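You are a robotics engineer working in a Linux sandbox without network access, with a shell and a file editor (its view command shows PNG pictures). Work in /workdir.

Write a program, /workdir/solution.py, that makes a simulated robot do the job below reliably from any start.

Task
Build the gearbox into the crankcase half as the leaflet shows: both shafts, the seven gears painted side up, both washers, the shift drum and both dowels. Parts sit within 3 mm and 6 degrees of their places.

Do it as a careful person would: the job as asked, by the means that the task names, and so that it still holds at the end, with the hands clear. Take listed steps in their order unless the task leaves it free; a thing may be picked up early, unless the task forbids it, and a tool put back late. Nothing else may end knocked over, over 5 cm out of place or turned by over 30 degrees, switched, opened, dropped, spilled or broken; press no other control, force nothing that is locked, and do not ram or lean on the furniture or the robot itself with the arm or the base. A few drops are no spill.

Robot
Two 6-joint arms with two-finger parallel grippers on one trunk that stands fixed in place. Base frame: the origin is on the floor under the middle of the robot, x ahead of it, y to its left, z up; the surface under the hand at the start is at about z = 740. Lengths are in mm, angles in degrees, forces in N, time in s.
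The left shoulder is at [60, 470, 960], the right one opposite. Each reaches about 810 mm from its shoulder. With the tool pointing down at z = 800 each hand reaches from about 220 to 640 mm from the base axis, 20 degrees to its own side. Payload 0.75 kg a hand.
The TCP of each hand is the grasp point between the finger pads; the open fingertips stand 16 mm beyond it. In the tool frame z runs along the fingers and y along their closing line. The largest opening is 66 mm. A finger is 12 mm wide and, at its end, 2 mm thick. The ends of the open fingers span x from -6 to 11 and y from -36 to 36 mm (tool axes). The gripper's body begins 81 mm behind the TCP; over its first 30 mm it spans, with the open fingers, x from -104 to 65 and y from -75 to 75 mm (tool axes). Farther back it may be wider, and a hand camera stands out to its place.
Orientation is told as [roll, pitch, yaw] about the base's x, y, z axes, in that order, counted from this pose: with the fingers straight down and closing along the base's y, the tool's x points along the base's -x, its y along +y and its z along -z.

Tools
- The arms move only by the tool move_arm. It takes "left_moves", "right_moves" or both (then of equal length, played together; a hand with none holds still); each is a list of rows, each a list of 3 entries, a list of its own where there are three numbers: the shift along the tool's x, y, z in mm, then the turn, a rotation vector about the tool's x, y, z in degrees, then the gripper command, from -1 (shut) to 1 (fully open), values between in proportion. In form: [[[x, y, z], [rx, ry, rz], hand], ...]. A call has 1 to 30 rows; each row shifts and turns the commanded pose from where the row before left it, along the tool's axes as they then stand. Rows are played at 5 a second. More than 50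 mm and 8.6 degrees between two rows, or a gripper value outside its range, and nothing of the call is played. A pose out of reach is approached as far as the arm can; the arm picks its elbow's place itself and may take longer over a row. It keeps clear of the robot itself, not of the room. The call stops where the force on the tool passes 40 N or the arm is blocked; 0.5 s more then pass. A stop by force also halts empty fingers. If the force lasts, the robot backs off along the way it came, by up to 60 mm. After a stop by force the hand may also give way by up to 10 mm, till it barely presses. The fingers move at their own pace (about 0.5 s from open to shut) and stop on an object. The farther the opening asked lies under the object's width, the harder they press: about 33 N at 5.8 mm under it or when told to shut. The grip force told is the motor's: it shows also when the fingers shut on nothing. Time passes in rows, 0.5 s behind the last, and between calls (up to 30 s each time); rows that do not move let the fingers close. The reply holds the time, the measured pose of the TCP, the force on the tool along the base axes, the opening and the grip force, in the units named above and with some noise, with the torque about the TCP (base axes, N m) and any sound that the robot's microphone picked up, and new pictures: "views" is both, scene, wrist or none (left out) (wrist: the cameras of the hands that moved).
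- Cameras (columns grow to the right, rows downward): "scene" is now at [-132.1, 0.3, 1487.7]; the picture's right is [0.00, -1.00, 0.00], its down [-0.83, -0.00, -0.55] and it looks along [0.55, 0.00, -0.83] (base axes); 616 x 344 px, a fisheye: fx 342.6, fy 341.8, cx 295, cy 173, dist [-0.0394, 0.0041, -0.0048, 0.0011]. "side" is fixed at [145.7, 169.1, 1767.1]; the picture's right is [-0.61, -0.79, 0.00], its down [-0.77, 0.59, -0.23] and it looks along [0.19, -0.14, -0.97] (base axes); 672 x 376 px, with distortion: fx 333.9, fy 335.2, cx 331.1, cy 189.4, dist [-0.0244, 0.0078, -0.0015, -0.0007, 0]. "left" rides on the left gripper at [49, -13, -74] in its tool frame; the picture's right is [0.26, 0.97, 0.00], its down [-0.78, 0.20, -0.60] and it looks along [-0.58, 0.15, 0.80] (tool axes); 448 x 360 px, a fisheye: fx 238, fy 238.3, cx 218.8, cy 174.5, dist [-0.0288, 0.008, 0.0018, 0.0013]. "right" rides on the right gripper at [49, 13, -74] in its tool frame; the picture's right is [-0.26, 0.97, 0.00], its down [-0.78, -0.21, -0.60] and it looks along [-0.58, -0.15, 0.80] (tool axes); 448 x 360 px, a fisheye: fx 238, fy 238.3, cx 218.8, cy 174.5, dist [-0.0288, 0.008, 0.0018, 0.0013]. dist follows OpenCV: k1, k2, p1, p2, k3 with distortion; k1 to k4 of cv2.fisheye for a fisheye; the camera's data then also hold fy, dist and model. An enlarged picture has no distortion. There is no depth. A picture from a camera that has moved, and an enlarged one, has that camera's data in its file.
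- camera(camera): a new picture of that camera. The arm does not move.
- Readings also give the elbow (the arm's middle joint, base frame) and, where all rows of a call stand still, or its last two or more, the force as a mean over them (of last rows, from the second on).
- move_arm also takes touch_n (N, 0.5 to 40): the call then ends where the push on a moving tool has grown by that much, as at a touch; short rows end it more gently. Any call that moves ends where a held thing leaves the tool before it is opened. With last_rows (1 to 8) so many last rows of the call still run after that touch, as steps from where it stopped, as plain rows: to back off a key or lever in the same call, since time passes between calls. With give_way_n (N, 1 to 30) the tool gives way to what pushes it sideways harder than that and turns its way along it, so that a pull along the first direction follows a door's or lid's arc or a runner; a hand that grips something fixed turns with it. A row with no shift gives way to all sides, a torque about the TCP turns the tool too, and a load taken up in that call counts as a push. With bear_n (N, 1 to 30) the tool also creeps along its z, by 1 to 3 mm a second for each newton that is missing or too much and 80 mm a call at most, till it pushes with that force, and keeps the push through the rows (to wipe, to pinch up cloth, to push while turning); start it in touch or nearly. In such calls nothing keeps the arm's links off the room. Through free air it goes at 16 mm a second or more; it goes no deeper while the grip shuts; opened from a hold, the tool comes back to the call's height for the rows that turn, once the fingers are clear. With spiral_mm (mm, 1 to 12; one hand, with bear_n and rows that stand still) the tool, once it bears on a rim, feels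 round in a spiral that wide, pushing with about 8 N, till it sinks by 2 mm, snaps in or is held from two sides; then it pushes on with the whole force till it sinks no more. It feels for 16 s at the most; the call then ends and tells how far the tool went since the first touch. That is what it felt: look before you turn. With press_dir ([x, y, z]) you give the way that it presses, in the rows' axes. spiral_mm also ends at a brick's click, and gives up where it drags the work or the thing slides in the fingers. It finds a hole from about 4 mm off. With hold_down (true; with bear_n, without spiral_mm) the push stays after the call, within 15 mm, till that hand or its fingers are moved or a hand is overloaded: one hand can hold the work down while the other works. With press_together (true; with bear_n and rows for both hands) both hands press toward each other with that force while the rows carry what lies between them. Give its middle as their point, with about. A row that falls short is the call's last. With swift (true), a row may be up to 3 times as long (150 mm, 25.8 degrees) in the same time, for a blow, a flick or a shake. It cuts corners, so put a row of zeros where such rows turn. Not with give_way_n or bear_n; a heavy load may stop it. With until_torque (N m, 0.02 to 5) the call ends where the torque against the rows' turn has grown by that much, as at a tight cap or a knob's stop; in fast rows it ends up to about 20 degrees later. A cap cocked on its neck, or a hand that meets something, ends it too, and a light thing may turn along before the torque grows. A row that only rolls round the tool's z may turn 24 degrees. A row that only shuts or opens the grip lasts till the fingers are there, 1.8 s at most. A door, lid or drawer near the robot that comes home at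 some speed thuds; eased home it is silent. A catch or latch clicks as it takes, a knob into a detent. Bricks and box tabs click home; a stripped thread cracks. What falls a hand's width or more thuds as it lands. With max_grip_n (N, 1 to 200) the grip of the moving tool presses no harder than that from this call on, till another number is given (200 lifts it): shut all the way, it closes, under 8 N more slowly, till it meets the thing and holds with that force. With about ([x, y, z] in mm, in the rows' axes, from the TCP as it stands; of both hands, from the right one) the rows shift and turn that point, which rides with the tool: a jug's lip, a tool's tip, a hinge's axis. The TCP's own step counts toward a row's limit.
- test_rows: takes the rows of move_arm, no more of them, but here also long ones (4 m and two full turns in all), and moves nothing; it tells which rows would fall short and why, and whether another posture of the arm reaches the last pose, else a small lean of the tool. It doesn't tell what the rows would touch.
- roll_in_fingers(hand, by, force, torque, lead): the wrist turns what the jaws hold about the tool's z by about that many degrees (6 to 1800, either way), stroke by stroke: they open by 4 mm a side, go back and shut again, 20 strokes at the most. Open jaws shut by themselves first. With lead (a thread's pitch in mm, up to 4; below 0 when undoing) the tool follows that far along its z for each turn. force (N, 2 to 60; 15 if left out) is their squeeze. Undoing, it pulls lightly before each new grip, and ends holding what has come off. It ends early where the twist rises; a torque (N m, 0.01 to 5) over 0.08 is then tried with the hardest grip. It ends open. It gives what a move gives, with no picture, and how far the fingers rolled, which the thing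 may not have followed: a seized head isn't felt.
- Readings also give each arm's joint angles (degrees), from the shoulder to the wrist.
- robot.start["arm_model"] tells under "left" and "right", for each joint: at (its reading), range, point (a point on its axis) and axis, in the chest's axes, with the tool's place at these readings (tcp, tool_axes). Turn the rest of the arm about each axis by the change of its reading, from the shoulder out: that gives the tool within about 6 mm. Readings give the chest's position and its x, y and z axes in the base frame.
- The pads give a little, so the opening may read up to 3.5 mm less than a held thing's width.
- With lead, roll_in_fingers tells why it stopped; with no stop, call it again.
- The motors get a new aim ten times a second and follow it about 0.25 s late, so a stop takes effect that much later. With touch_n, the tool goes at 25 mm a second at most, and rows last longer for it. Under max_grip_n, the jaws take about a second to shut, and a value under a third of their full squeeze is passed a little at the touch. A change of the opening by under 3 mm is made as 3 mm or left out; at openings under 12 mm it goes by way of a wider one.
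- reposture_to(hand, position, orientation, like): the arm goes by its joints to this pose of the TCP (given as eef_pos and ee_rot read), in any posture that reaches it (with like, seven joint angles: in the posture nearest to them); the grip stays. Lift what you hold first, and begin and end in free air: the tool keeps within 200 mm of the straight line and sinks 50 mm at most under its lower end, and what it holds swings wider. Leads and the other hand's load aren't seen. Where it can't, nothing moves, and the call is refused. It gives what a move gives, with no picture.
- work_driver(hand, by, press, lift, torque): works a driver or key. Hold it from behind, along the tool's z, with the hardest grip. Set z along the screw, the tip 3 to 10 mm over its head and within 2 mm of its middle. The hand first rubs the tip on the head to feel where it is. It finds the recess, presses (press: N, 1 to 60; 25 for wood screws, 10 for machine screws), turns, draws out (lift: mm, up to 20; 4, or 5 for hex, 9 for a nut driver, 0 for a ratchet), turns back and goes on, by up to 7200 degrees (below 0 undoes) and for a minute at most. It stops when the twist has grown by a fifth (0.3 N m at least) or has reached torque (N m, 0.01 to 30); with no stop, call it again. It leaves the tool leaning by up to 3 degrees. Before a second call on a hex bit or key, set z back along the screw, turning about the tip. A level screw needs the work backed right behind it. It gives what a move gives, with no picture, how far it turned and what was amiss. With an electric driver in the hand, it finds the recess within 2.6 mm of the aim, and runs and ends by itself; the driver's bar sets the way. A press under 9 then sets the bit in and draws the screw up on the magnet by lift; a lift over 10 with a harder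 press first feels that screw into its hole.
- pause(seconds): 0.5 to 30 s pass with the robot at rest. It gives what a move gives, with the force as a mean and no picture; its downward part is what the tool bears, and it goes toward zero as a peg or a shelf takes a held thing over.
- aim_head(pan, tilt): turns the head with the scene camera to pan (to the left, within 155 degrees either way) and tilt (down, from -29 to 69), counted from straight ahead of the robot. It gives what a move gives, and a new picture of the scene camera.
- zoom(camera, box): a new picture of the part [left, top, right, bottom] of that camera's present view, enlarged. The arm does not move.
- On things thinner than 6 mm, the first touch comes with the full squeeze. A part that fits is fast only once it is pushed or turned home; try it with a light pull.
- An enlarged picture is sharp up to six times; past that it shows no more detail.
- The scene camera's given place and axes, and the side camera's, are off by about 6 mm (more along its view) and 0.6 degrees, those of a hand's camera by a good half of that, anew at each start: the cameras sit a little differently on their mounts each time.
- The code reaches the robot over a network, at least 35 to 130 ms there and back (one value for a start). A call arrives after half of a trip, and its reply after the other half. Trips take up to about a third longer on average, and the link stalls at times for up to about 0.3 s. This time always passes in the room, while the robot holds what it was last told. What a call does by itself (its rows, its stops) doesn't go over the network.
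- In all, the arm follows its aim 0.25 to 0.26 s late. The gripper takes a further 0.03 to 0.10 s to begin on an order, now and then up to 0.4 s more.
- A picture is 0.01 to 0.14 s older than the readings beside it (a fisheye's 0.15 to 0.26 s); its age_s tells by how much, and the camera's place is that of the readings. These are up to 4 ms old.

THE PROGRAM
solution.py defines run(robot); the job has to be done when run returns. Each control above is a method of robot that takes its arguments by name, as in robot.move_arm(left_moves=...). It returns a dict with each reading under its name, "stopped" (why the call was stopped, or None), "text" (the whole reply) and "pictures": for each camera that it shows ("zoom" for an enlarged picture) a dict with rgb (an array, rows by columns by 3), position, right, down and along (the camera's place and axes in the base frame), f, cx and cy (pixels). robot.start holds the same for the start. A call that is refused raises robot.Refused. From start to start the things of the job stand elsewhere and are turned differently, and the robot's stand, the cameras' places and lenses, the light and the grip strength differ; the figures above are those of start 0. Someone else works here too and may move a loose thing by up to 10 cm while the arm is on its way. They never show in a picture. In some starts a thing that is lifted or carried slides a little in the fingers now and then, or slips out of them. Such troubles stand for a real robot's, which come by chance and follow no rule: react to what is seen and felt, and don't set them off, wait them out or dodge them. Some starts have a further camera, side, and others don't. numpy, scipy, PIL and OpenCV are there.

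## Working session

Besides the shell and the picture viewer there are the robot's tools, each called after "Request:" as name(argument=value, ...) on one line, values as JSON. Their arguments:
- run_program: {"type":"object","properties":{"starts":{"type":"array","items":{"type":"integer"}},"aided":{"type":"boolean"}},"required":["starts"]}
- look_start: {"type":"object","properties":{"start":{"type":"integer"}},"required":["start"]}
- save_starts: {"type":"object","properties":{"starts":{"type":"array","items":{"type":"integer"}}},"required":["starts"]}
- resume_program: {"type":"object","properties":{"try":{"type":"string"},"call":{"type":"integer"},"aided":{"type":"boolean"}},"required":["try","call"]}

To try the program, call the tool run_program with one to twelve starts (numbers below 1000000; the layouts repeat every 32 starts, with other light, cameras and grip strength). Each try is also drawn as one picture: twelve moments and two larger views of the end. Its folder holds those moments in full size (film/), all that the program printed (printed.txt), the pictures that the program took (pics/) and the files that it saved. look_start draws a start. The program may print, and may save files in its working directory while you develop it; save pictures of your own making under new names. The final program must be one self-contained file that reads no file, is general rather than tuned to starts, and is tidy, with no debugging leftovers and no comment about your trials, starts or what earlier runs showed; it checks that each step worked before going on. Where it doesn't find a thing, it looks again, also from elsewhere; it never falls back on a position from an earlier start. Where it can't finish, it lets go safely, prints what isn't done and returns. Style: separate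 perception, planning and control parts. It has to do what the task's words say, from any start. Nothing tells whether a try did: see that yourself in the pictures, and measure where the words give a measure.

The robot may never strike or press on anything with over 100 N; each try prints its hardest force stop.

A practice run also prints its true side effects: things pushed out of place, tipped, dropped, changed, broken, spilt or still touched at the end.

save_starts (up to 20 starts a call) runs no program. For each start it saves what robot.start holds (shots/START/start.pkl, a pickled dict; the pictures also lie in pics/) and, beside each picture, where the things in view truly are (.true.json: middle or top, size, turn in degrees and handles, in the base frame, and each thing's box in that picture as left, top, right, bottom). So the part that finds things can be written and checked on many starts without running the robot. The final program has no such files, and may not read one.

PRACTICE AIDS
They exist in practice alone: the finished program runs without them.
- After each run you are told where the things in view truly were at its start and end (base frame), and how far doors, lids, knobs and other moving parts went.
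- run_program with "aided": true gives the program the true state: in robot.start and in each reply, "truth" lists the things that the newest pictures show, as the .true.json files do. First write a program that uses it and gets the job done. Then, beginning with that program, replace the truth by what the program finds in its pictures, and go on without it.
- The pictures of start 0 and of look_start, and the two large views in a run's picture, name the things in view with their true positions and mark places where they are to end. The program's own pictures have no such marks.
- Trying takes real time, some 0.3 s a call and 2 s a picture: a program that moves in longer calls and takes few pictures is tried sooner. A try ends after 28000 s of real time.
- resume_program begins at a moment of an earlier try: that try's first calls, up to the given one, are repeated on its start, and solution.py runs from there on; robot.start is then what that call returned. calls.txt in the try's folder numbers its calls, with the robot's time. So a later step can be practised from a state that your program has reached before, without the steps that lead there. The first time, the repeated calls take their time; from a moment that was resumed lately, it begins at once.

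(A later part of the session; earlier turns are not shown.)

```bash
cd /workdir; cat src/60_job.py; cat dev/mk.sh dev/base.py dev/rec.py
```

```text
# ======================================================================================
# The job: looking round the workplace, and fitting the parts
# ======================================================================================

class Workplace:
    """The arms, the bench and the parts. It moves the arms about and keeps track of the parts."""

    def __init__(self, robot):
        self.robot = robot
        self.arms = {hand: Arm(robot, hand) for hand in SIDES}
        self.parts = gearbox()
        self.working = None
        self.bench = self.scene = self.scene_balance = None

    def relief(self, without=None):
        return self.bench.with_parts([part for part in self.parts if part is not without])

    def missing(self):
        return [part for part in self.parts if part.pose is None]

    def set_up(self):
        """Finds the crankcase, the leaflet and the parts, and learns where the arms truly are."""
        for arm in self.arms.values():
            arm.anchor()
            arm.follow([PARKED])
        base = self.find_bench()
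        for arm in self.arms.values():
            arm.model = ArmModel(arm.hand, base, arm.stated_mount)
        unseen = self.scan_scene(self.mat_places(), False)
        for arm in self.arms.values():
            self.calibrate(arm)
        self.comb(unseen, 6, False)
        self.comb(self.mat_places(), 10, True)

    def find_bench(self):
        """Places the scene camera and the fixed things. Returns the base frame in the bench frame."""
        for pan, tilt in ((0, 52), (8, 46), (-8, 58)):
            picture = self.robot.aim_head(pan=pan, tilt=tilt)["pictures"]["scene"]
            base = find_case(View(picture, stated_pose(picture))).pose.inverse()
            self.scene = View(picture, base @ stated_pose(picture))
            zoomed = self.robot.zoom(camera="scene", box=box_round(self.scene, CASE_EDGES.points, 60))
            close = View(zoomed["pictures"]["zoom"], self.scene.pose)
            fit = locate_camera([close], stiffness(10, 10, 15, 0.7, 0.7, 0.7))
            trace("case", fit.matched, fit.expected, base.inverse().p)
            if fit.share > 0.5:
                self.scene.pose = close.pose = fit.pose
                self.scene_balance = white_balance(close)
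                self.bench = Relief.of_bench(base)
                self.scene.blockers = [self.bench]
                leaflet = find_leaflet(self.scene)
                trace("leaflet", leaflet.share, leaflet.pose.p, leaflet.pose.R[:, 0])
                self.bench.add_leaflet(leaflet.pose)
                return base
        raise Trouble("the crankcase is not to be seen")

    def calibrate(self, arm):
        self.use(arm)
        for _ in range(12):
            self.travel(arm, survey_posture(arm.model, self.relief(), arm.q))
            view = self.look(arm)
            if len(arm.model.sightings) >= 7:
                arm.balance = arm.balance * white_balance(view)
                return
        raise Trouble(f"the {arm.hand} hand's camera does not find the crankcase")

    def use(self, arm):
        """Parks the arm that has been working, unless it is this one."""
        if self.working not in (None, arm):
            self.travel(self.working, PARKED)
        if arm and arm is not self.working:
            arm.anchor()
        self.working = arm

    def travel(self, arm, q, part=None, held=None):
        points = gripper_points(arm.width)[::3]
        if part:
            points = np.vstack([points, held.apply(part.shape.hull)])
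        postures = route(arm.model, self.relief(without=part), arm.q, q, points, bool(part))
        if postures is None:
            raise Trouble("there is no free way")
        arm.follow(postures, pace=15 if part else 45, still=2)

    def look(self, arm, part=None):
        """A picture from the hand's camera. Where the crankcase shows in it, the arm learns from it."""
        view = arm.picture()
        view.blockers = [Fingers(arm.tool, arm.width), *self.parts]
        doubt = arm.model.doubt(arm.q)
        loose = stiffness(20, 20, 20, 5, 5, 5)
        if np.sqrt(np.diag(doubt)[3:]).max() > 0.4:
            fit = search_camera(view, loose)
        else:
            fit = locate_camera([view], np.linalg.inv(doubt))
            guess, view.pose = view.pose, fit.pose
            fit = locate_camera([view], loose, (2, 1.5))
            view.pose = guess
        trace("look", arm.hand, fit.matched, fit.expected, view.pose.change_to(fit.pose))
        if fit.matched > 50 and fit.share > 0.5:
            arm.model.learn(arm.q, fit)
        view.pose = arm.model.camera(arm.q)
        view.blockers = [Fingers(arm.tool, arm.width), self.bench, *(p for p in self.parts if p is not part)]
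        return view

    def close_up(self, arm, view, points):
        points = points[view.framed(points)]
        if len(points) == 0:
            return view
        close = arm.picture(box_round(view, points, 40))
        close.blockers = view.blockers
        return close

    def mat_places(self):
        """Places all over the mat, at the height of a small part."""
        places = grid(np.arange(*MAT[:2], 10), np.arange(*MAT[2:], 10), [0])
        places[:, 2] = self.bench.height(places) + 12
        return places[places[:, 2] < RACK_Z + 14]

    def identify(self, views, wanted, tumbled):
        """Gives the missing parts the poses in which these views show them."""
        for shape in (MAIN_SHAFT, COUNTERSHAFT, *GEARS.values(), DRUM, WASHER, DOWEL):
            parts = [part for part in self.missing() if part.shape is shape]
            if parts:
                poses = identify(views, self.bench, self.parts, shape, wanted, tumbled)[:len(parts)]
                for part, pose in zip(parts, poses):
                    part.pose = pose
                    trace("found", part.name, pose.p, pose.axis)

    def low_places(self, places):
        return self.bench.height(places, -2) < RACK_Z + 2

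    def scan_scene(self, places, tumbled):
        """Looks for the missing parts with the scene camera. Returns the places that it cannot see."""
        self.use(None)
        views = []
        for corner in grid([-213, -10], [-360, -141, 79], [MAT_Z]):
            box = box_round(self.scene, corner + grid([0, 205], [0, 219], [0, 50]), 40)
            picture = self.robot.zoom(camera="scene", box=box)["pictures"]["zoom"]
            views.append(View(picture, self.scene.pose, self.scene_balance, [self.bench, *self.parts]))
        self.identify(views, self.low_places, tumbled)
        return places[~np.any([view.sees(places - UP * 10) for view in views], 0)]

    def comb(self, places, looks, tumbled, wanted=None):
        """Looks at these places with the hands' cameras, till no part is missing."""
        for seed in range(looks):
            if not self.missing() or len(places) == 0:
                return
            near = norm(places[:, None, :2] - places[:, :2], axis=2) < 85
            near = near[near.sum(1).argmax()]
            target = places[near].mean(0)
            options = [(*lookout(arm.model, self.relief(), target, 250, seed), arm) for arm in self.arms.values()]
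            _, q, arm = min(options, key=lambda option: option[0] + (option[2] is not self.working))
            trace("comb", target, len(places), near.sum(), _, arm.hand)
            if q is None:
                places = places[~near]
                continue
            self.use(arm)
            self.travel(arm, q)
            close = self.close_up(arm, self.look(arm), target + circle(12) * 105)
            self.identify([close], wanted or self.low_places, tumbled)
            places = places[~close.sees(places)]

    def find_again(self, part, last_seen):
        """Looks for a part that is not where it was: near there first, and then everywhere."""
        def nearby(places):
            return (norm(places[:, :2] - last_seen[:2], axis=1) < 125) & (self.bench.height(places, -2) < RIM_Z + 1)

        places = grid(np.arange(*MAT[:2], 10), np.arange(*MAT[2:], 10), [0])
        places[:, 2] = self.bench.height(places) + 12
        self.comb(places[nearby(places)], 4, True, nearby)
        if part.pose is None:
            self.comb(self.scan_scene(self.mat_places(), True), 6, True)
        self.comb(self.mat_places(), 3, True)
        if part.pose is None:
            raise Hopeless("it is nowhere to be seen")

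    def measure(self, arm, part):
        """Measures a loose part from close by. Tells whether it is there."""
        view = self.look(arm, part)
        first = measure_resting([view], part.shape, part.pose, 12)
        close = self.close_up(arm, view, first.pose.apply(part.shape.hull))
        fit = measure_resting([close], part.shape, first.pose, 1.5)
        trace("measure", part.name, first.matched, first.expected, fit.matched, fit.expected, round(likeness(close, part.shape, fit.pose), 2), fit.pose.p, fit.pose.axis, "moved", fit.pose.p - part.pose.p)
        show(part, close, fit.pose)
        if fit.share > 0.33:
            part.pose = fit.pose
        return fit.share > 0.33

    def measure_held(self, arm, part, held):
        """The pose in the tool's frame of the part that the arm holds; None if it cannot be made out."""
        shape, part.pose = part.shape, arm.tool @ held
        view = self.look(arm, part)
        tool, guess = arm.tool, arm.tool @ held
        rough = measure_held(view, shape, tool, guess, slid_poses(view, shape, tool, guess, 9, range(-36, 37, 12))).pose
        close = self.close_up(arm, view, np.vstack([guess.apply(shape.hull), rough.apply(shape.hull)]))
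        starts = [start for pose in (guess, rough) for start in slid_poses(close, shape, tool, pose, 2.5)]
        fit = measure_held(close, shape, tool, guess, starts)
        if fit.share < 0.7:
            slid = [guess.shifted(tool.R @ shift) for shift in grid([-5, 0, 5], [0], [-5, 0, 5])]
            starts = [start for pose in slid for start in slid_poses(close, shape, tool, pose, 2.5, range(-24, 25, 12))]
            fit = measure_held(close, shape, tool, guess, [fit.pose, *starts])
        if fit.share > 0.5:
            off_middle = tool.local(fit.pose.along(fit.pose.local(tool.apply(PINCH))[2]))[1]
            arm.model.fingers = arm.model.fingers.shifted([0, 0.6 * off_middle, 0])
        now = arm.tool.inverse() @ fit.pose
        trace("held", part.name, fit.matched, fit.expected, "shift", now.p - held.p, "turn", turn_vector(swing(held.axis, now.axis)), "w", arm.width)
        show(part, close, fit.pose, tool=tool, guess=guess, width=arm.width, balance=arm.balance)
        return now if fit.share > 0.25 else None

    def measure_seated(self, arm, part, seat):
        """Measures a part that was left in this seat. Tells whether it is there."""
        view = self.look(arm, part)
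        close = self.close_up(arm, view, seat.pose.apply(part.shape.hull))
        fit = measure_seated([close], part.shape, seat)
        trace("seated", part.name, fit.matched, fit.expected, round(likeness(close, part.shape, fit.pose), 2), fit.pose.p - seat.pose.p, fit.pose.axis)
        show(part, close, fit.pose)
        part.pose = fit.pose
        return fit.share > 0.25


class Fitter:
    """Takes the parts up and fits them, one after the other."""
    ATTEMPTS = 5

    def __init__(self, workplace):
        self.place = workplace
        self.parts = workplace.parts

    def plan(self, part):
        """The next carry for this part. Of two like parts, the handier one is taken."""
        models = [arm.model for arm in self.place.arms.values()]
        twins = [p for p in self.parts if p.shape is part.shape and p.pose is not None and not p.fitted]
        plans = [(plan_carry(models, self.place.relief(without=p), p.shape, p.pose, part.seat), p) for p in twins]
        carry, twin = min(plans, key=lambda plan: cost_of(plan[0]) + 3 * bool(plan[0] and plan[0].seat is not part.seat))
        if carry is None:
            raise Hopeless("there is no way to take it")
        part.pose, twin.pose = twin.pose, part.pose
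        trace("plan", part.name, carry.take.model.hand, round(carry.take.cost, 1), round(carry.leave.cost, 1), "lean", round(angle_between(carry.take.tool.axis, -UP)), round(angle_between(carry.leave.tool.axis, -UP)), "" if carry.seat is part.seat else ("via", carry.seat.pose.p))
        return carry

    def approach(self, arm, part, stance):
        """Brings the open hand over the part and measures it there. Returns the stance that suits it then."""
        arm.opening = OPEN
        for _ in range(3):
            over = stance.tool.raised(height_over_pinch(part.pose, stance.grasp) + HOVER)
            self.place.travel(arm, arm.model.joints(over))
            if not self.place.measure(arm, part):
                raise Lost("it is not where it was seen")
            planned = stance.tool
            stance = pick_stance(arm.model, self.place.relief(without=part), part.pose, stance.grasp, planned)
            if stance is None:
                raise Trouble("it cannot be taken as planned")
            if norm(planned.change_to(stance.tool)[3:]) < 15:
                break
        return stance

    def take(self, arm, part, stance):
        """Grips the part and draws it out of what it stands in. Returns the grasp that came of it."""
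        stance = self.approach(arm, part, stance)
        aim, grasp, top = stance.tool, stance.grasp, height_over_pinch(part.pose, stance.grasp)
        arm.opening = stance.opening
        arm.settle(aim.raised(top + 16), PINCH, 1.8, 6)
        if top > 12:
            arm.go_straight(aim.raised(10))
        arm.settle(aim.raised(6), PINCH, 0.9, 4)
        if part.shape is WASHER:
            left = arm.slide(aim.raised(-4), PINCH, 2.5, 6.5, 0.9) - 4
            arm.ease()
        else:
            left = arm.slide(aim, PINCH, 4, 6, 0.9)
        trace("at part", round(left, 1), arm.miss(aim, PINCH), arm.force)
        if left > 4:
            raise Lost("the fingers met something on their way down")
        arm.grip(0)
        trace("gripped", arm.width, arm.miss(aim, PINCH), arm.force)
        if not -4 < arm.width - grasp.width < 1.5:
            arm.grip(stance.opening)
            raise Lost("the fingers did not close on it")
        arm.held_width, arm.payload = arm.width, part.shape.weight
        height = grasp.held.local(PINCH)[2]
        middle, axis = arm.tool.local(part.pose.along(height)), unit(part.pose.axis @ arm.tool.R * [1, 0, 1])
        held = Pose(middle * [1, 0, 1] - axis * height, swing(grasp.held.axis, axis) @ grasp.held.R)
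        sunk = self.place.bench.height(part.pose.p) - part.pose.p[2]
        if sunk > 5:
            arm.slide(arm.tool.raised(sunk + 1), held.p, 6, 22, 1.5, 0.5)
        return Grasp(part.shape, held, grasp.width)

    def bring(self, arm, part, grasp, stance, seat):
        """Carries the part over the seat and measures how it sits in the fingers.

        Returns the stance that suits that."""
        relief = self.place.relief(without=part)
        if seat.carrier:
            top = seat.carrier.pose.along(seat.carrier.shape.length)
            seat = Seat(Pose((*top[:2], seat.pose.p[2])), seat.mouth, seat.carrier)
        for attempt in range(3):
            over = stance.tool.raised(seat.mouth - (stance.tool @ grasp.held).p[2] + 22 + 12 * (attempt == 2))
            self.place.travel(arm, arm.model.joints(over), part, grasp.held)
            held = self.place.measure_held(arm, part, grasp.held)
            if held is None:
                continue
            grasp.held = held
            planned, stance = stance.tool, seat_stance(arm.model, relief, seat, grasp, stance.tool)
            if stance is None:
                raise Trouble("it sits badly in the fingers")
            trace("replanned", round(stance.cost, 1), planned.change_to(stance.tool))
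            if norm(planned.change_to(stance.tool)[3:]) < 8 or attempt == 2:
                return stance
        raise Trouble("it cannot be made out in the fingers")

    def insert(self, arm, stance, seat):
        """Lowers the part into its seat."""
        aim, foot = stance.tool, stance.grasp.held.p
        depth = seat.mouth - aim.apply(foot)[2]
        arm.settle(aim.raised(depth + 11), foot, 2.0, 5)
        if seat.depth == 0:
            arm.settle(aim.raised(5), foot, 3, 3)
            arm.slide(aim.raised(-2), foot, 2.5, 7, 0.9, 1.5)
        else:
            arm.slide(aim.raised(depth + 3), foot, 3, 8, 1.5)
            arm.settle(aim.raised(depth + 3), foot, 1.0 if seat.carrier else 0.7, 3, 3)
            trace("over mouth", arm.miss(aim.raised(depth), foot))
            inside = aim.raised(max(0, depth - 6))
            left = arm.slide(inside, foot, 3, 7, 1.5, 0.4)
            trace("entered", round(left, 1), arm.miss(aim, foot), arm.force)
            if left > 2.5:
                arm.feel_in(3, 6)
                if arm.miss(inside, foot)[2] < -2.5:
                    raise Trouble("it does not find its way in")
            left = arm.slide(aim, foot, 12 if seat.carrier else 4, 11, 2 if seat.carrier else 1, 0.7)
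            trace("down", round(left, 1), arm.miss(aim, foot), arm.force)
            if left > max(3.5, depth - 8):
                raise Trouble("it does not go in")
        if arm.force[2] + arm.payload > 7:
            arm.ease()

    def let_go(self, arm, part, stance, seat):
        """Opens the hand, draws it off, and looks whether the part has stayed in its seat."""
        arm.grip(stance.opening)
        part.pose = seat.pose
        top = max(seat.mouth, seat.pose.apply(part.shape.hull)[:, 2].max())
        arm.rise(top - arm.tool.apply(PINCH)[2] + 25)
        arm.grip(OPEN)
        if seat is not part.seat:
            return
        if not self.place.measure_seated(arm, part, seat):
            raise Lost("it is not in its seat")
        part.fitted = part.pose.p[2] < seat.pose.p[2] + 3

    def carry(self, part, plan):
        arm = self.place.arms[plan.take.model.hand]
        self.place.use(arm)
        grasp = self.take(arm, part, plan.take)
        stance = plan.leave
        for tries_left in (2, 1, 0):
            try:
                stance = self.bring(arm, part, grasp, stance, plan.seat)
                self.insert(arm, stance, plan.seat)
                break
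            except Trouble as trouble:
                trace("TROUBLE holding", trouble)
                if arm.held_width is None:
                    raise
                arm.rise(15)
                if not tries_left:
                    self.set_aside(arm, part, grasp)
                    raise
        self.let_go(arm, part, stance, plan.seat)

    def set_aside(self, arm, part, grasp):
        """Puts the part that the arm holds down in a free place."""
        relief = self.place.relief(without=part)
        options = [(seat_stance(arm.model, relief, seat, grasp), seat)
                   for seat in spare_seats(relief, part.shape, arm.tool @ grasp.held)[:60]]
        stance, seat = min(options, key=lambda option: cost_of(option[0]), default=(None, None))
        if stance:
            stance = self.bring(arm, part, grasp, stance, seat)
            self.insert(arm, stance, seat)
            self.let_go(arm, part, stance, seat)

    def withdraw(self):
        """Takes the working hand up and away after a step that failed."""
        arm = self.place.working
        if arm:
            if arm.opening == 0:
                arm.grip(min(OPEN, arm.width + 8))
            arm.rise(max(20, TRAVEL_Z + FINGERTIP - arm.tool.p[2]))
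            arm.grip(OPEN)

    def install(self, part):
        """Tries till the part is seen in its seat. Tells whether it is."""
        last_seen = CASE_MIDDLE
        for _ in range(self.ATTEMPTS):
            try:
                if part.pose is None:
                    self.place.find_again(part, last_seen)
                self.carry(part, self.plan(part))
            except Trouble as trouble:
                print(f"{part.name}: {trouble}")
                trace("TROUBLE", part.name, trouble)
                arm = self.place.working
                if isinstance(trouble, (Lost, Halted)) and arm:
                    last_seen, part.pose = arm.tool.p, None
                self.withdraw()
                if isinstance(trouble, Hopeless):
                    break
            if part.fitted:
                return True
        return False


def main(robot):
    workplace = Workplace(robot)
    try:
        workplace.set_up()
        fitter = Fitter(workplace)
        for part in workplace.parts:
            if not fitter.install(part):
                break
        workplace.use(None)
    except Trouble as trouble:
        print(f"Stopped: {trouble}")
    undone = [part.name for part in workplace.parts if not part.fitted]
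    print("Not fitted: " + ", ".join(undone) if undone else "The gearbox is built.")
#!/bin/bash
cd /workdir; cat src/*.py dev/rec.py "$@" > solution.py; python3 -m py_compile solution.py && python3 -m pyflakes solution.py 2>/dev/null | head
def show(part, view, pose, **k):
    k = {a: (b.p, b.R) if isinstance(b, Pose) else b for a, b in k.items()}
    REC.note('fit', part.name, view.pose.p, view.pose.R, pose.p, pose.R, k, view.project(visible_edges(part.shape, view, pose).points))
def true_poses(job, truth):
    T = {t['name']: np.array(t['centre']) for t in truth}
    O = T['main shaft'] * [1,1,0] + [-85.0, 188.8, 0]
    left = list(truth)
    for part in job.parts:
        key = {'gear': part.name.replace(' gear', ' marked gear'), 'washer': 'thrust washer', 'dowel': 'case dowel'}.get(part.name.split()[-1], part.name)
        c = [t for t in left if t['name'] == key]
        if not c: trace('no truth', part.name); continue
        t = max(c, key=lambda t: t['centre'][1]); left.remove(t)
        part.pose = Pose([*(np.array(t['centre']) - O)[:2], t['foot_top_z'][0]])
    return O
_follow = Arm.follow
def follow(s, postures, *a, **k):
    try: _follow(s, postures, *a, **k)
    finally: trace('    move', len(postures), s.tool.p, 'miss', s.model.tool(postures[-1]).p - s.tool.p, 'F', s.force, 'lead', s.command - s.q, 'w', s.width)
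Arm.follow = follow
# ---- development only: records all calls, so that a try can be replayed offline ----
import pickle as _pickle, time as _time, traceback as _tb
np.set_printoptions(linewidth=200, suppress=True, precision=2)
_TRACE = open('trace.txt', 'w')
def _strip(r):
    r = dict(r)
    r['pictures'] = {n: {k: v for k, v in p.items() if k != 'rgb'} for n, p in r.get('pictures', {}).items()}
    return r
class Recorder:
    def __init__(s, robot):
        s._r = robot; s.start = robot.start; s.Refused = robot.Refused
        s.log = [('start', {}, _strip(robot.start))]; s.notes = []; s.truth = {}; s.t0 = _time.time()
        s._truth(robot.start)
    def _truth(s, r):
        if r.get('truth'): s.truth = r['truth']
    def __getattr__(s, name):
        def call(**k):
            try: r = getattr(s._r, name)(**k)
            except s.Refused as e:
                s.log.append((name, k, {'refused': str(e)})); trace('REFUSED', name, e); raise
            s.log.append((name, k, _strip(r))); s._truth(r)
            if r.get('stopped'): trace('STOPPED', r['stopped'])
            return r
        return call
    def note(s, *a): s.notes.append((len(s.log) - 1,) + a)
    def save(s): _pickle.dump((s.log, s.notes), open('log.pkl', 'wb'))
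REC = None
def trace(*a):
    print(f'{len(REC.log)-1:4d}', *a, file=_TRACE); _TRACE.flush()
def run(robot):
    global REC
    REC = Recorder(robot)
    try: main(REC)
    except Exception: print(_tb.format_exc()[-1500:]); trace(_tb.format_exc())
    finally: REC.save(); print('calls', len(REC.log), 'real', round(_time.time() - REC.t0), 'cpu', round(_time.process_time()))
```

```bash
cd /workdir; cat dev/slips.py; python3 dev/slips.py 017; python3 dev/slips.py 016; cat dev/t.sh dev/sub.py; cat dev/layouts.py dev/p4.py
```

```text
import sys; sys.path.insert(0,'/workdir/dev')
from off import *
for d in sorted(sum((glob.glob('/workdir/runs/'+p+'*') for p in sys.argv[1:]),[])):
    if not os.path.exists(d+'/log.pkl'): continue
    log,notes=pickle.load(open(d+'/log.pkl','rb')); hold={}; n=0; out=[]
    for i,(name,k,r) in enumerate(log):
        if 'left_width' not in r: continue
        for h in ('left','right'):
            w=r[h+'_width']; rows=k.get(h+'_moves')
            if rows:
                if rows[-1][2]<-0.99 and h not in hold and w>2: hold[h]=(w,r['time_s'],r[h+'_eef_pos'],i); n+=1; continue
                if rows[-1][2]>-0.99 and h in hold: del hold[h]
            if h in hold and (abs(w-hold[h][0])>0.45 or 'left the tool' in (r.get('stopped') or '')):
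                out.append(f"   hold#{n} call {i} {h} w0 {hold[h][0]} w {w} grip {r[h+'_grip_force']} dt {r['time_s']-hold[h][1]:.1f} moved {np.array(r[h+'_eef_pos'])-hold[h][2]} {(r.get('stopped') or '')[:18]} {'THUD' if 'thud' in r['text'] else ''}")
                hold[h]=(w,)+hold[h][1:]
                if w<2: del hold[h]
    print(d[-11:],n,'holds'); print('\n'.join(out))
017_start33 13 holds
   hold#13 call 492 right w0 26.1 w 25.3 grip 33.5 dt 15.9 moved [168.7 266.  154.4]  
   hold#13 call 493 right w0 25.3 w 0.0 grip 18.6 dt 17.3 moved [168.5 265.7 154.3] stopped in row 1 ( 
017_start38 12 holds
   hold#1 call 65 right w0 16.2 w 17.1 grip 1.3 dt 4.4 moved [ 0.7  0.2 14.4]  
   hold#1 call 66 right w0 17.1 w 16.1 grip 33.5 dt 5.5 moved [ 3.1 -1.6 20.5]  
   hold#6 call 284 left w0 34.3 w 0.0 grip 24.2 dt 9.9 moved [ 105.9 -228.6  165.6] stopped in row 8 ( THUD
   hold#10 call 399 left w0 39.5 w 0.0 grip 25.8 dt 3.0 moved [-0.6 -0.8 69.8] stopped in row 7 ( 
017_start40 18 holds

017_start49 16 holds

017_start51 14 holds

/016_start0 17 holds
   hold#4 call 158 left w0 48.2 w 0.0 grip 25.8 dt 2.5 moved [  0.1   1.1 137.8] stopped in row 7 ( 
   hold#5 call 175 left w0 48.2 w 0.0 grip 22.5 dt 2.4 moved [ -0.3   0.6 109.7] stopped in row 6 ( 
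   hold#7 call 220 left w0 41.5 w 0.0 grip 26.1 dt 2.2 moved [ -1.5   1.2 110.4] stopped in row 6 ( 
016_start18 14 holds
   hold#12 call 437 right w0 40.0 w 0.0 grip 18.5 dt 2.5 moved [ -1.6  -0.5 123.4] stopped in row 6 ( 
/016_start2 13 holds

016_start22 17 holds

016_start24 6 holds
   hold#6 call 248 left w0 34.5 w 0.0 grip 19.5 dt 3.1 moved [ 10.2 -18.7 168.5] stopped in row 10  THUD
/016_start7 14 holds

#!/bin/bash
# t.sh run start [lo hi]
awk -v lo=${3:-0} -v hi=${4:-99999} '$1+0>=lo && $1+0<=hi' /workdir/runs/$1_start$2/trace.txt | grep -v "  move" | grep -v " look " | cut -c1-${W:-190}
def sub(f,a,b,n=1):
    f='/workdir/src/'+f if '/' not in f else f
    s=open(f).read(); assert a in s,(f,a); open(f,'w').write(s.replace(a,b) if n==0 else s.replace(a,b,n))
def cut(f,start,end,new):
    """replaces from start up to (not including) end"""
    f='/workdir/src/'+f; s=open(f).read(); i=s.index(start); j=s.index(end,i+1) if end else len(s)
    open(f,'w').write(s[:i]+new+s[j:])
exec(open('/workdir/dev/fd.py').read())
def layout(i):
    T={}
    for f in glob.glob(f'/workdir/shots/{i}/pics/*.true.json'):
        for t in json.load(open(f))['things']: T[(t['name'],tuple(t['centre']))]=t
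    if os.path.isdir(f'/workdir/runs/015_start{i}'):
        T={(t['name'],tuple(t['centre'])):t for t in [n for n in load(f'/workdir/runs/015_start{i}')[1] if n[1]=='truth'][0][2]}
    T=list(T.values()); N={t['name']:np.array(t['centre']) for t in T}
    O=N['main shaft']*[1,1,0]+[-85,188.8,0] if 'main shaft' in N else N['countershaft']*[1,1,0]+[-35,238.8,0]
    base=Pose(-O); bench=Relief.of_bench(base)
    lf=([t for t in T if 'leaflet' in t['name']]+[dict(yaw=-90,centre=O+[265,0,0])])[0]; R=about_z(lf['yaw']+90); bench.add_leaflet(Pose((np.array(lf['centre'])-O-R@[93,0,0])*[1,1,0],R))
    parts=gearbox(); left=list(T)
    for part in parts:
        key={'gear':part.name.replace(' gear',' marked gear'),'washer':'thrust washer','dowel':'case dowel'}.get(part.name.split()[-1],part.name)
        c=[t for t in left if t['name']==key]
        if not c: continue
        t=max(c,key=lambda t:t['centre'][1]); left.remove(t); m=np.array(t['centre'])-O
        if t['tilt']<3: part.pose=Pose([*m[:2],t['foot_top_z'][0]])
        else:
            opts=[R for R in leanings([t['tilt']],10) if lowered(bench,part.shape,R,m[None])[1][0]]
            R=min(opts,key=lambda R:abs(lowered(bench,part.shape,R,m[None])[0][0,2]+R[2]@part.shape.middle-m[2])) if opts else about_y(t['tilt'])
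            if part.shape is DRUM: R={4:about_z(-90),12:about_z(-7),25:about_z(200),14:about_z(90)}[i]@about_y(t['tilt'])
            part.pose=Pose(m-R@part.shape.middle,R)
    models=[ArmModel(h,base,Pose([49,-13*SIDES[h],-74])) for h in SIDES]
    return O,bench,parts,models
exec(open('/workdir/dev/layouts.py').read())
from multiprocessing import Pool
def one(i):
    O,bench,parts,models=layout(i); out=[]; t0=time.time()
    for part in parts:
        if part.pose is None: out.append(part.name+' ?'); part.pose=part.seat.pose; continue
        txt=''
        for leg in range(3):
            relief=bench.with_parts([p for p in parts if p is not part]); t1=time.time()
            c=plan_carry(models,relief,part.shape,part.pose,part.seat)
            if c is None: txt+=' NONE'; break
            if c.seat is not part.seat or leg or c.cost>2.5:
                txt+=f" {c.take.model.hand[0]}{angle_between(c.take.tool.axis,-UP):.0f}/{angle_between(c.leave.tool.axis,-UP):.0f} {c.take.cost:.1f}+{c.leave.cost:.1f}"+('' if c.seat is part.seat else f" via {c.seat.pose.p[:2].round()} ({time.time()-t1:.0f}s)")
            part.pose=c.seat.pose
            if c.seat is part.seat: break
        part.pose=part.seat.pose
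        if txt: out.append(part.name.replace(' gear','').replace("shaft's",'')+txt)
    return f'{i} ({time.time()-t0:.0f}s): '+' | '.join(out)
with Pool(2) as P:
    for l in P.imap(one,[int(a) for a in sys.argv[1:]] or range(32)): print(l,flush=True)
```

```bash
cd /workdir; for s in 33 38 40 49 51; do echo == $s; cat runs/017_start$s/printed.txt | head -20; grep -n "TROUBLE\|STOPPED" runs/017_start$s/trace.txt | head -20; done; ls runs/017_start40; df -h /workdir | tail -1; du -sh runs
```

```text
== 33
main shaft's washer: it left the fingers
main shaft's washer: it is nowhere to be seen
Not fitted: main shaft's washer, shift drum, left dowel, right dowel
calls 552 real 1519 cpu 201
539: 493 STOPPED stopped in row 1 (right hand): the held thing left the tool; the commanded pose is now the measured one
541: 495 TROUBLE holding it left the fingers
542: 495 TROUBLE main shaft's washer it left the fingers
591: 548 TROUBLE main shaft's washer it is nowhere to be seen
== 38
red gear: it is not where it was seen
blue gear: it left the fingers
purple gear: it left the fingers
main shaft's washer: the fingers met something on their way down
main shaft's washer: the fingers met something on their way down
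main shaft's washer: the fingers met something on their way down
main shaft's washer: the fingers met something on their way down
main shaft's washer: the fingers met something on their way down
Not fitted: main shaft's washer, shift drum, left dowel, right dowel
calls 542 real 1518 cpu 206
102:  82 TROUBLE holding it does not find its way in
122:  99 TROUBLE holding it does not find its way in
193: 164 TROUBLE red gear it is not where it was seen
321: 284 STOPPED stopped in row 8 (left hand): the held thing left the tool; the commanded pose is now the measured one
323: 286 TROUBLE holding it left the fingers
324: 286 TROUBLE blue gear it left the fingers
449: 399 STOPPED stopped in row 7 (left hand): the held thing left the tool; the commanded pose is now the measured one
451: 401 TROUBLE holding it left the fingers
452: 401 TROUBLE purple gear it left the fingers
541: 482 TROUBLE main shaft's washer the fingers met something on their way down
559: 496 TROUBLE main shaft's washer the fingers met something on their way down
579: 512 TROUBLE main shaft's washer the fingers met something on their way down
596: 525 TROUBLE main shaft's washer the fingers met something on their way down
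613: 538 TROUBLE main shaft's washer the fingers met something on their way down
== 40
green gear: it sits badly in the fingers
green gear: it is not where it was seen
shift drum: it is not where it was seen
The gearbox is built.
calls 686 real 1635 cpu 194
108:  82 TROUBLE holding it does not find its way in
338: 307 TROUBLE holding it sits badly in the fingers
343: 311 TROUBLE holding it sits badly in the fingers
348: 315 TROUBLE holding it sits badly in the fingers
350: 316 TROUBLE green gear it sits badly in the fingers
357: 325 TROUBLE green gear it is not where it was seen
637: 584 TROUBLE shift drum it is not where it was seen
== 49
right dowel: it sits badly in the fingers
The gearbox is built.
calls 635 real 1586 cpu 172
629: 578 TROUBLE holding it sits badly in the fingers
634: 582 TROUBLE holding it sits badly in the fingers
639: 586 TROUBLE holding it sits badly in the fingers
654: 601 TROUBLE right dowel it sits badly in the fingers
== 51
The gearbox is built.
calls 581 real 1529 cpu 185
calls.txt
film
film.png
log.pkl
pics
printed.txt
solution.py
trace.txt
/dev/vda        252G  3.2G   78G   4% /
1.6G	runs
```

```bash
cd /workdir; cat dev/fd.py dev/off.py | head -60; export OMP_NUM_THREADS=1; time python3 dev/p4.py
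```

```text
"""finder data"""
import sys; sys.path.insert(0,'/workdir/dev')
from off import *
import time
exec(source())
def trace(*a): pass
def data(d):
    log,notes=load(d)
    sc=[n for n in notes if n[1]=='scene'][0]
    cam=Pose(sc[2],sc[3]); base=Pose(sc[4],sc[5])@Pose(-shoulder('left'))
    bench=Relief.of_bench(base)
    truth=[n for n in notes if n[1]=='truth'][0][2]
    T={t['name']:np.array(t['centre']) for t in truth}; O=T['main shaft']*[1,1,0]+[-85,188.8,0]
    for t in truth: t['b']=np.array(t['centre'])-O
    i=[k for k,l in enumerate(log) if l[0]=='aim_head'][0]
    B=white_balance(View(picture(log,i),cam)); scene=View(picture(log,i),cam,B,[bench])
    HB={}
    for n in notes:
        if n[1]=='view' and log[n[0]][1]['camera'] not in HB:
            b=white_balance(View(picture(log,n[0]),Pose(n[3],n[4]),1,[Fingers(Pose(n[5],n[6]),n[7])]))
            if (b!=1).any(): HB[log[n[0]][1]['camera']]=b
    tiles=[View(picture(log,n[0]),cam,B,[bench]) for n in notes if n[1]=='tile']
    hands=[View(picture(log,n[0]),Pose(n[3],n[4]),HB.get(log[n[0]][1]['camera'],1),[Fingers(Pose(n[5],n[6]),n[7]),bench]) for n in notes if n[1]=='view']
    drums=[View(picture(log,n[0]),Pose(n[3],n[4]),HB.get(log[n[0]][1]['camera'],1),[Fingers(Pose(n[5],n[6]),n[7]),bench]) for n in notes if n[1]=='drum']
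    return dict(bench=bench,truth=truth,scene=scene,tiles=tiles,hands=hands,drums=drums,base=base)
RUNS=sorted(glob.glob('/workdir/runs/015_*'),key=lambda d:int(d.split('start')[1]))
NAMES={**{c+' marked gear':GEARS[c] for c in GEARS},'thrust washer':WASHER,'case dowel':DOWEL,'shift drum':DRUM}

def draw(v,shape,pose,label,S=220):
    m=pose.apply(shape.middle); c=v.project(m); r=(max(shape.length/2,shape.radius)+10)*v.scale(m)*1.1
    M=np.array([[S/2/r,0,S/2-c[0]*S/2/r],[0,S/2/r,S/2-c[1]*S/2/r]])
    im=np.clip(cv2.warpAffine(v.rgb,M,(S,S),flags=cv2.INTER_CUBIC),0,255).astype(np.uint8)
    for x,y in v.project(visible_edges(shape,v,pose).points)@M[:,:2].T+M[:,2]: im[int(np.clip(round(y),0,S-1)),int(np.clip(round(x),0,S-1))]=(255,0,255)
    cv2.putText(im,label,(3,14),0,0.5,(255,255,0),1); return im
"""offline helpers"""
import glob,pickle,os,re,sys,json
import numpy as np, cv2
np.set_printoptions(linewidth=200,suppress=True,precision=2)
def source(pat='src/*.py'): return ''.join(open(f).read() for f in sorted(glob.glob('/workdir/'+pat)))
class Pic(dict):
    def __missing__(s,k):
        if k=='rgb': return cv2.imread(s['file'])[:,:,::-1].copy()
        raise KeyError(k)
def load(run):
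    d=glob.glob(f'/workdir/runs/{run}*')[0] if not os.path.isdir(run) else run
    log,notes=pickle.load(open(d+'/log.pkl','rb'))
    files={}
    for f in sorted(glob.glob(d+'/pics/*.png'),key=lambda f:int(os.path.basename(f).split('_')[0])):
        files.setdefault(os.path.basename(f)[:-4].split('_')[1],[]).append(f)
    for n,k,r in log:
        for name in list(r.get('pictures',{})):
            r['pictures'][name]=Pic(r['pictures'][name],file=files[name].pop(0) if files.get(name) else None)
    return log,notes
def picture(log,i): return list(log[i][2]['pictures'].values())[0]
def montage(ims,cols,out,labels=None):
    H=max(i.shape[0] for i in ims);W=max(i.shape[1] for i in ims); rows=(len(ims)+cols-1)//cols
    M=np.zeros((rows*H,cols*W,3),np.uint8)
    for k,i in enumerate(ims):
        i=np.ascontiguousarray(i)
        if labels is not None: cv2.putText(i,str(labels[k]),(3,14),0,0.5,(255,255,0),1)
0 (26s): yellow NONE
1 (25s): red l38/38 1.6+2.8 | green l0/0 0.0+0.0 via [-130.  155.] (2s) r14/14 0.5+0.3 | blue l0/0 0.0+0.0 via [-133.   85.] (2s) r0/0 0.1+0.1
2 (20s): 
3 (28s): main shaft l44/44 1.9+2.0 | countershaft r32/32 1.0+1.6 | main  washer r0/0 0.0+0.5 via [-137.  -90.] (5s) l0/0 0.3+0.3
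4 (27s): red l0/0 0.0+0.0 via [-153.  155.] (2s) r14/14 0.2+0.3 | yellow l0/0 0.0+0.0 via [-156.  155.] (1s) r14/14 0.2+0.2 | green l0/0 0.1+0.0 via [-130.  155.] (2s) r14/14 0.5+0.3 | blue l14/14 0.2+0.2 via [-163.  -20.] (2s) r0/0 0.0+0.1 | shift drum r46/44 3.7+2.1
5 (26s): blue NONE | main  washer r0/0 0.3+0.1 via [-137.  -20.] (5s) l0/7 0.1+1.1
6 (24s): counter washer r0/14 6.2+2.1 | main  washer r0/0 0.1+0.1 via [-137.  -20.] (5s) l0/7 0.1+1.1
7 (27s): counter washer r25/14 1.5+1.2 | main  washer r0/0 0.3+0.1 via [-137.  -20.] (6s) l0/7 0.1+1.1
8 (25s): red l0/0 0.0+0.0 via [-123.  225.] (2s) r26/26 1.0+0.7 | yellow l38/38 1.6+1.7 via [-126.  225.] (2s) r26/26 1.0+0.7 | green l7/7 0.1+0.0 via [-130.  225.] (2s) r26/26 0.9+0.7 | purple l14/14 0.2+0.2 via [-160.   50.] (1s) r7/7 0.0+0.2
9 (20s): main  washer r6/21 1.0+1.5 | left dowel r32/32 1.0+1.7
10 (22s): red l14/14 0.3+0.2 via [-153.   50.] (2s) r7/7 0.1+0.3 | blue l7/7 0.1+0.3 via [-133.   15.] (1s) r0/0 0.1+0.1 | white l32/32 1.0+1.7 | orange NONE | left dowel r38/38 3.0+1.4
11 (26s): red l44/44 2.3+2.9 | yellow l0/0 0.0+0.0 via [ -6. 190.] (3s) r26/26 1.7+0.7 | white r32/32 1.1+1.6 | main  washer r2/20 0.9+0.6
12 (25s): main  washer r0/0 0.0+0.1 via [-137.  -20.] (5s) l0/7 0.1+1.1 | shift drum NONE
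13 (23s): main  washer r0/0 0.1+0.1 via [-137.  -20.] (5s) l0/7 0.1+1.1
14 (22s): red l44/44 2.2+2.9 | yellow l0/0 0.0+0.0 via [ 24. 190.] (2s) r26/26 2.0+0.8
15 (21s): red l14/14 0.5+0.2 via [-153.   50.] (1s) r7/7 0.0+0.3 | yellow l7/7 0.0+0.1 via [-156.   50.] (1s) r0/0 0.0+0.1 | blue l14/14 0.2+0.2 via [-133.   50.] (1s) r0/0 0.0+0.1 | main  washer r15/14 1.7+0.4
16 (24s): red l14/14 0.3+0.2 via [-153.   85.] (2s) r7/7 0.0+0.3 | yellow l0/0 0.0+0.0 via [-156.   85.] (1s) r0/0 0.0+0.1 | green l0/0 0.0+0.0 via [-160.   85.] (1s) r0/0 0.0+0.1 | blue l7/7 0.3+0.1 via [-133.   85.] (1s) r0/0 0.1+0.1 | white l32/32 1.0+1.7
17 (25s): counter washer r0/14 0.7+2.1 | main  washer r0/0 0.1+0.1 via [-137.  -20.] (5s) l0/7 0.1+1.1 | right dowel r32/32 2.0+1.1
18 (19s): red l7/7 0.2+0.0 via [-153.   85.] (2s) r14/14 0.2+0.3
19 (18s): red l26/26 0.6+2.3
20 (24s): main  washer r0/0 0.1+0.1 via [-137.  -20.] (5s) l0/7 0.1+1.1 | left dowel r7/7 0.1+0.4 via [-116.   15.] (1s) l0/0 0.2+0.0
21 (21s): red l50/50 3.0+3.8 | yellow l50/50 2.8+3.6 | green l50/50 2.8+3.6 | blue l0/0 0.0+0.0 via [-163.  190.] (2s) r26/26 0.9+0.7 | counter washer r25/7 2.2+0.6
22 (22s): red l20/20 0.5+0.4 via [-153.  120.] (1s) r14/14 0.2+0.3 | yellow l0/0 0.0+0.0 via [-156.  120.] (2s) r14/14 0.2+0.2 | green l0/0 0.0+0.0 via [-160.  120.] (1s) r14/14 0.2+0.3 | blue l0/0 0.0+0.0 via [-133.  120.] (1s) r14/14 0.4+0.3
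23 (20s): red NONE
24 (22s): 
25 (27s): red l20/20 0.5+0.5 via [-153.  225.] (2s) r40/40 2.0+1.8 | yellow l0/0 0.0+0.0 via [-156.  190.] (3s) r26/26 0.9+0.6 | white l0/0 0.0+0.0 via [-138.   85.] (2s) r14/14 0.2+1.5 | orange l7/7 0.2+0.1 via [-134.   85.] (2s) r14/14 0.2+0.8 | shift drum r34/56 1.5+3.3
26 (29s): red l32/32 1.0+1.1 via [-153.   50.] (2s) r20/20 0.4+0.4 | yellow l14/14 0.2+0.2 via [-156.   50.] (1s) r20/20 0.4+0.4 | green l7/7 0.0+0.2 via [-160.   50.] (1s) r20/20 0.4+0.4 | blue l14/14 0.2+0.3 via [-133.   50.] (1s) r20/20 0.4+0.4 | white l7/7 0.0+0.2 via [-168.   50.] (4s) r26/26 0.6+3.4 | orange r26/26 0.6+2.4 | counter washer r0/14 0.3+2.3 | main  washer r7/21 2.3+3.0
27 (22s): main  washer r2/27 0.3+1.4
28 (21s): main  washer r0/14 0.5+2.2
29 (20s): main  washer r9/21 0.9+1.5 | left dowel NONE
30 (21s): red l38/38 1.6+2.8 | blue l0/0 0.0+0.0 via [-133.  120.] (1s) r7/7 0.2+0.1 | white l32/32 1.1+1.7
31 (20s): left dowel NONE
real	6m12.969s
user	12m4.911s
sys	0m0.935s
```

```bash
cd /workdir; cat dev/map.py dev/p6.py dev/p7.py; export OMP_NUM_THREADS=1; python3 dev/map.py 0 5 10 12 23 29 31 6
```

```text
exec(open('/workdir/dev/layouts.py').read())
ims=[]
for i in map(int,sys.argv[1:]):
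    O,bench,parts,models=layout(i); H=bench.with_parts(parts).heights
    im=cv2.applyColorMap(np.clip((H-735)*2,0,255).astype(np.uint8),cv2.COLORMAP_TURBO)[:,:,::-1].copy()
    def px(p): c=(np.array(p[:2])-Relief.CORNER)/Relief.STEP; return (int(c[1]),int(c[0]))
    for m in models:
        for r in (600,): cv2.circle(im,px(m.foot.p),int(r/1.25),(255,255,255),1)
        cv2.circle(im,px(m.foot.p),5,(255,255,255),-1)
    im=im[::-1,::-1].copy(); Hh,Ww=im.shape[:2]
    for p in parts:
        if p.pose is not None: x,y=px(p.middle); cv2.putText(im,p.name.replace("shaft's ",'')[:3]+p.name.split()[-1][:1],(Ww-x+8,Hh-y-8),0,0.45,(255,255,255),1)
    ims.append(im[60:620,280:930]); print(i,'O',O,[(p.name,p.middle.round()) for p in parts if p.pose is not None and p.middle[0]>90],'missing',[p.name for p in parts if p.pose is None])
montage(ims,3,'map.png',sys.argv[1:])
exec(open('/workdir/dev/layouts.py').read())
def report(i,name):
    O,bench,parts,models=layout(i); part=[p for p in parts if p.name==name][0]; k=parts.index(part)
    for stage in ('start','turn'):
        if stage=='turn':
            for p in parts[:k]: p.pose=p.seat.pose
        relief=bench.with_parts([p for p in parts if p is not part]); out=[]
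        for m in models:
            for g in grasps(part.shape):
                tilt=round(angle_between(g.held.axis,-UP)*np.sign(g.held.axis[0]))
                s=pick_stance(m,relief,part.pose,g); free=pick_stance(m,Relief(np.zeros_like(relief.heights)),part.pose,g)
                if free: out.append(f"{m.hand[0]}{tilt}:{free.cost:.1f}/{cost_of(s):.1f}")
        print(i,name,stage,'d',[round(norm((part.middle-m.foot.p)[:2])) for m in models],' '.join(out))
for a in sys.argv[1:]:
    i,n=a.split(':'); report(int(i),n)
exec(open('/workdir/dev/layouts.py').read())
def report(i,name):
    O,bench,parts,models=layout(i); part=[p for p in parts if p.name==name][0]; k=parts.index(part)
    for p in parts[:k]: p.pose=p.seat.pose
    relief=bench.with_parts([p for p in parts if p is not part]); res=[]
    for m in models:
        for g in grasps(part.shape):
            tilt=round(angle_between(g.held.axis,-UP)*np.sign(g.held.axis[0]))
            for spin in range(0,360,5):
                tool=part.pose@Pose(R=about_z(spin))@g.held.inverse(); q=m.joints(tool)
                if not within_limits(q,2): continue
                P=gripper_points(min(66,g.width+7)); W=tool.apply(P); d=relief.height(W)-W[:,2]; j=d.argmax()
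                up=within_limits(m.joints(tool.raised(50)),2)
                res.append((d[j],m.hand,tilt,spin,up,P[j].round(),W[j].round(),q.round()))
    res.sort(key=lambda r:r[0]); print(i,name,len(res))
    for r in res[:5]: print('  ',round(r[0],1),*r[1:])
for a in sys.argv[1:]:
    i,n=a.split(':'); report(int(i),n)
0 O [415.  -16.2   0. ] [('yellow gear', array([222., 219., 748.]))] missing []
5 O [465.   33.8   0. ] [('red gear', array([118., 197., 748.])), ('blue gear', array([128.,  64., 748.]))] missing []
10 O [465.  -66.2   0. ] [('red gear', array([129., 222., 748.])), ('orange gear', array([107., 121., 748.])), ('left dowel', array([121., -59., 750.]))] missing []
12 O [465.   33.8   0. ] [('red gear', array([ 94., 239., 748.])), ('shift drum', array([ 148., -106.,  757.])), ('right dowel', array([ 136., -273.,  750.]))] missing []
23 O [ 465.  -166.2    0. ] [('red gear', array([ 99., 188., 748.]))] missing []
29 O [465.   33.8   0. ] [('red gear', array([ 93., 214., 748.])), ('left dowel', array([124., -14., 750.]))] missing []
31 O [465.   33.8   0. ] [('purple gear', array([121., 149., 748.]))] missing []
6 O [465.   33.8   0. ] [('red gear', array([ 92., 267., 748.]))] missing []
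```

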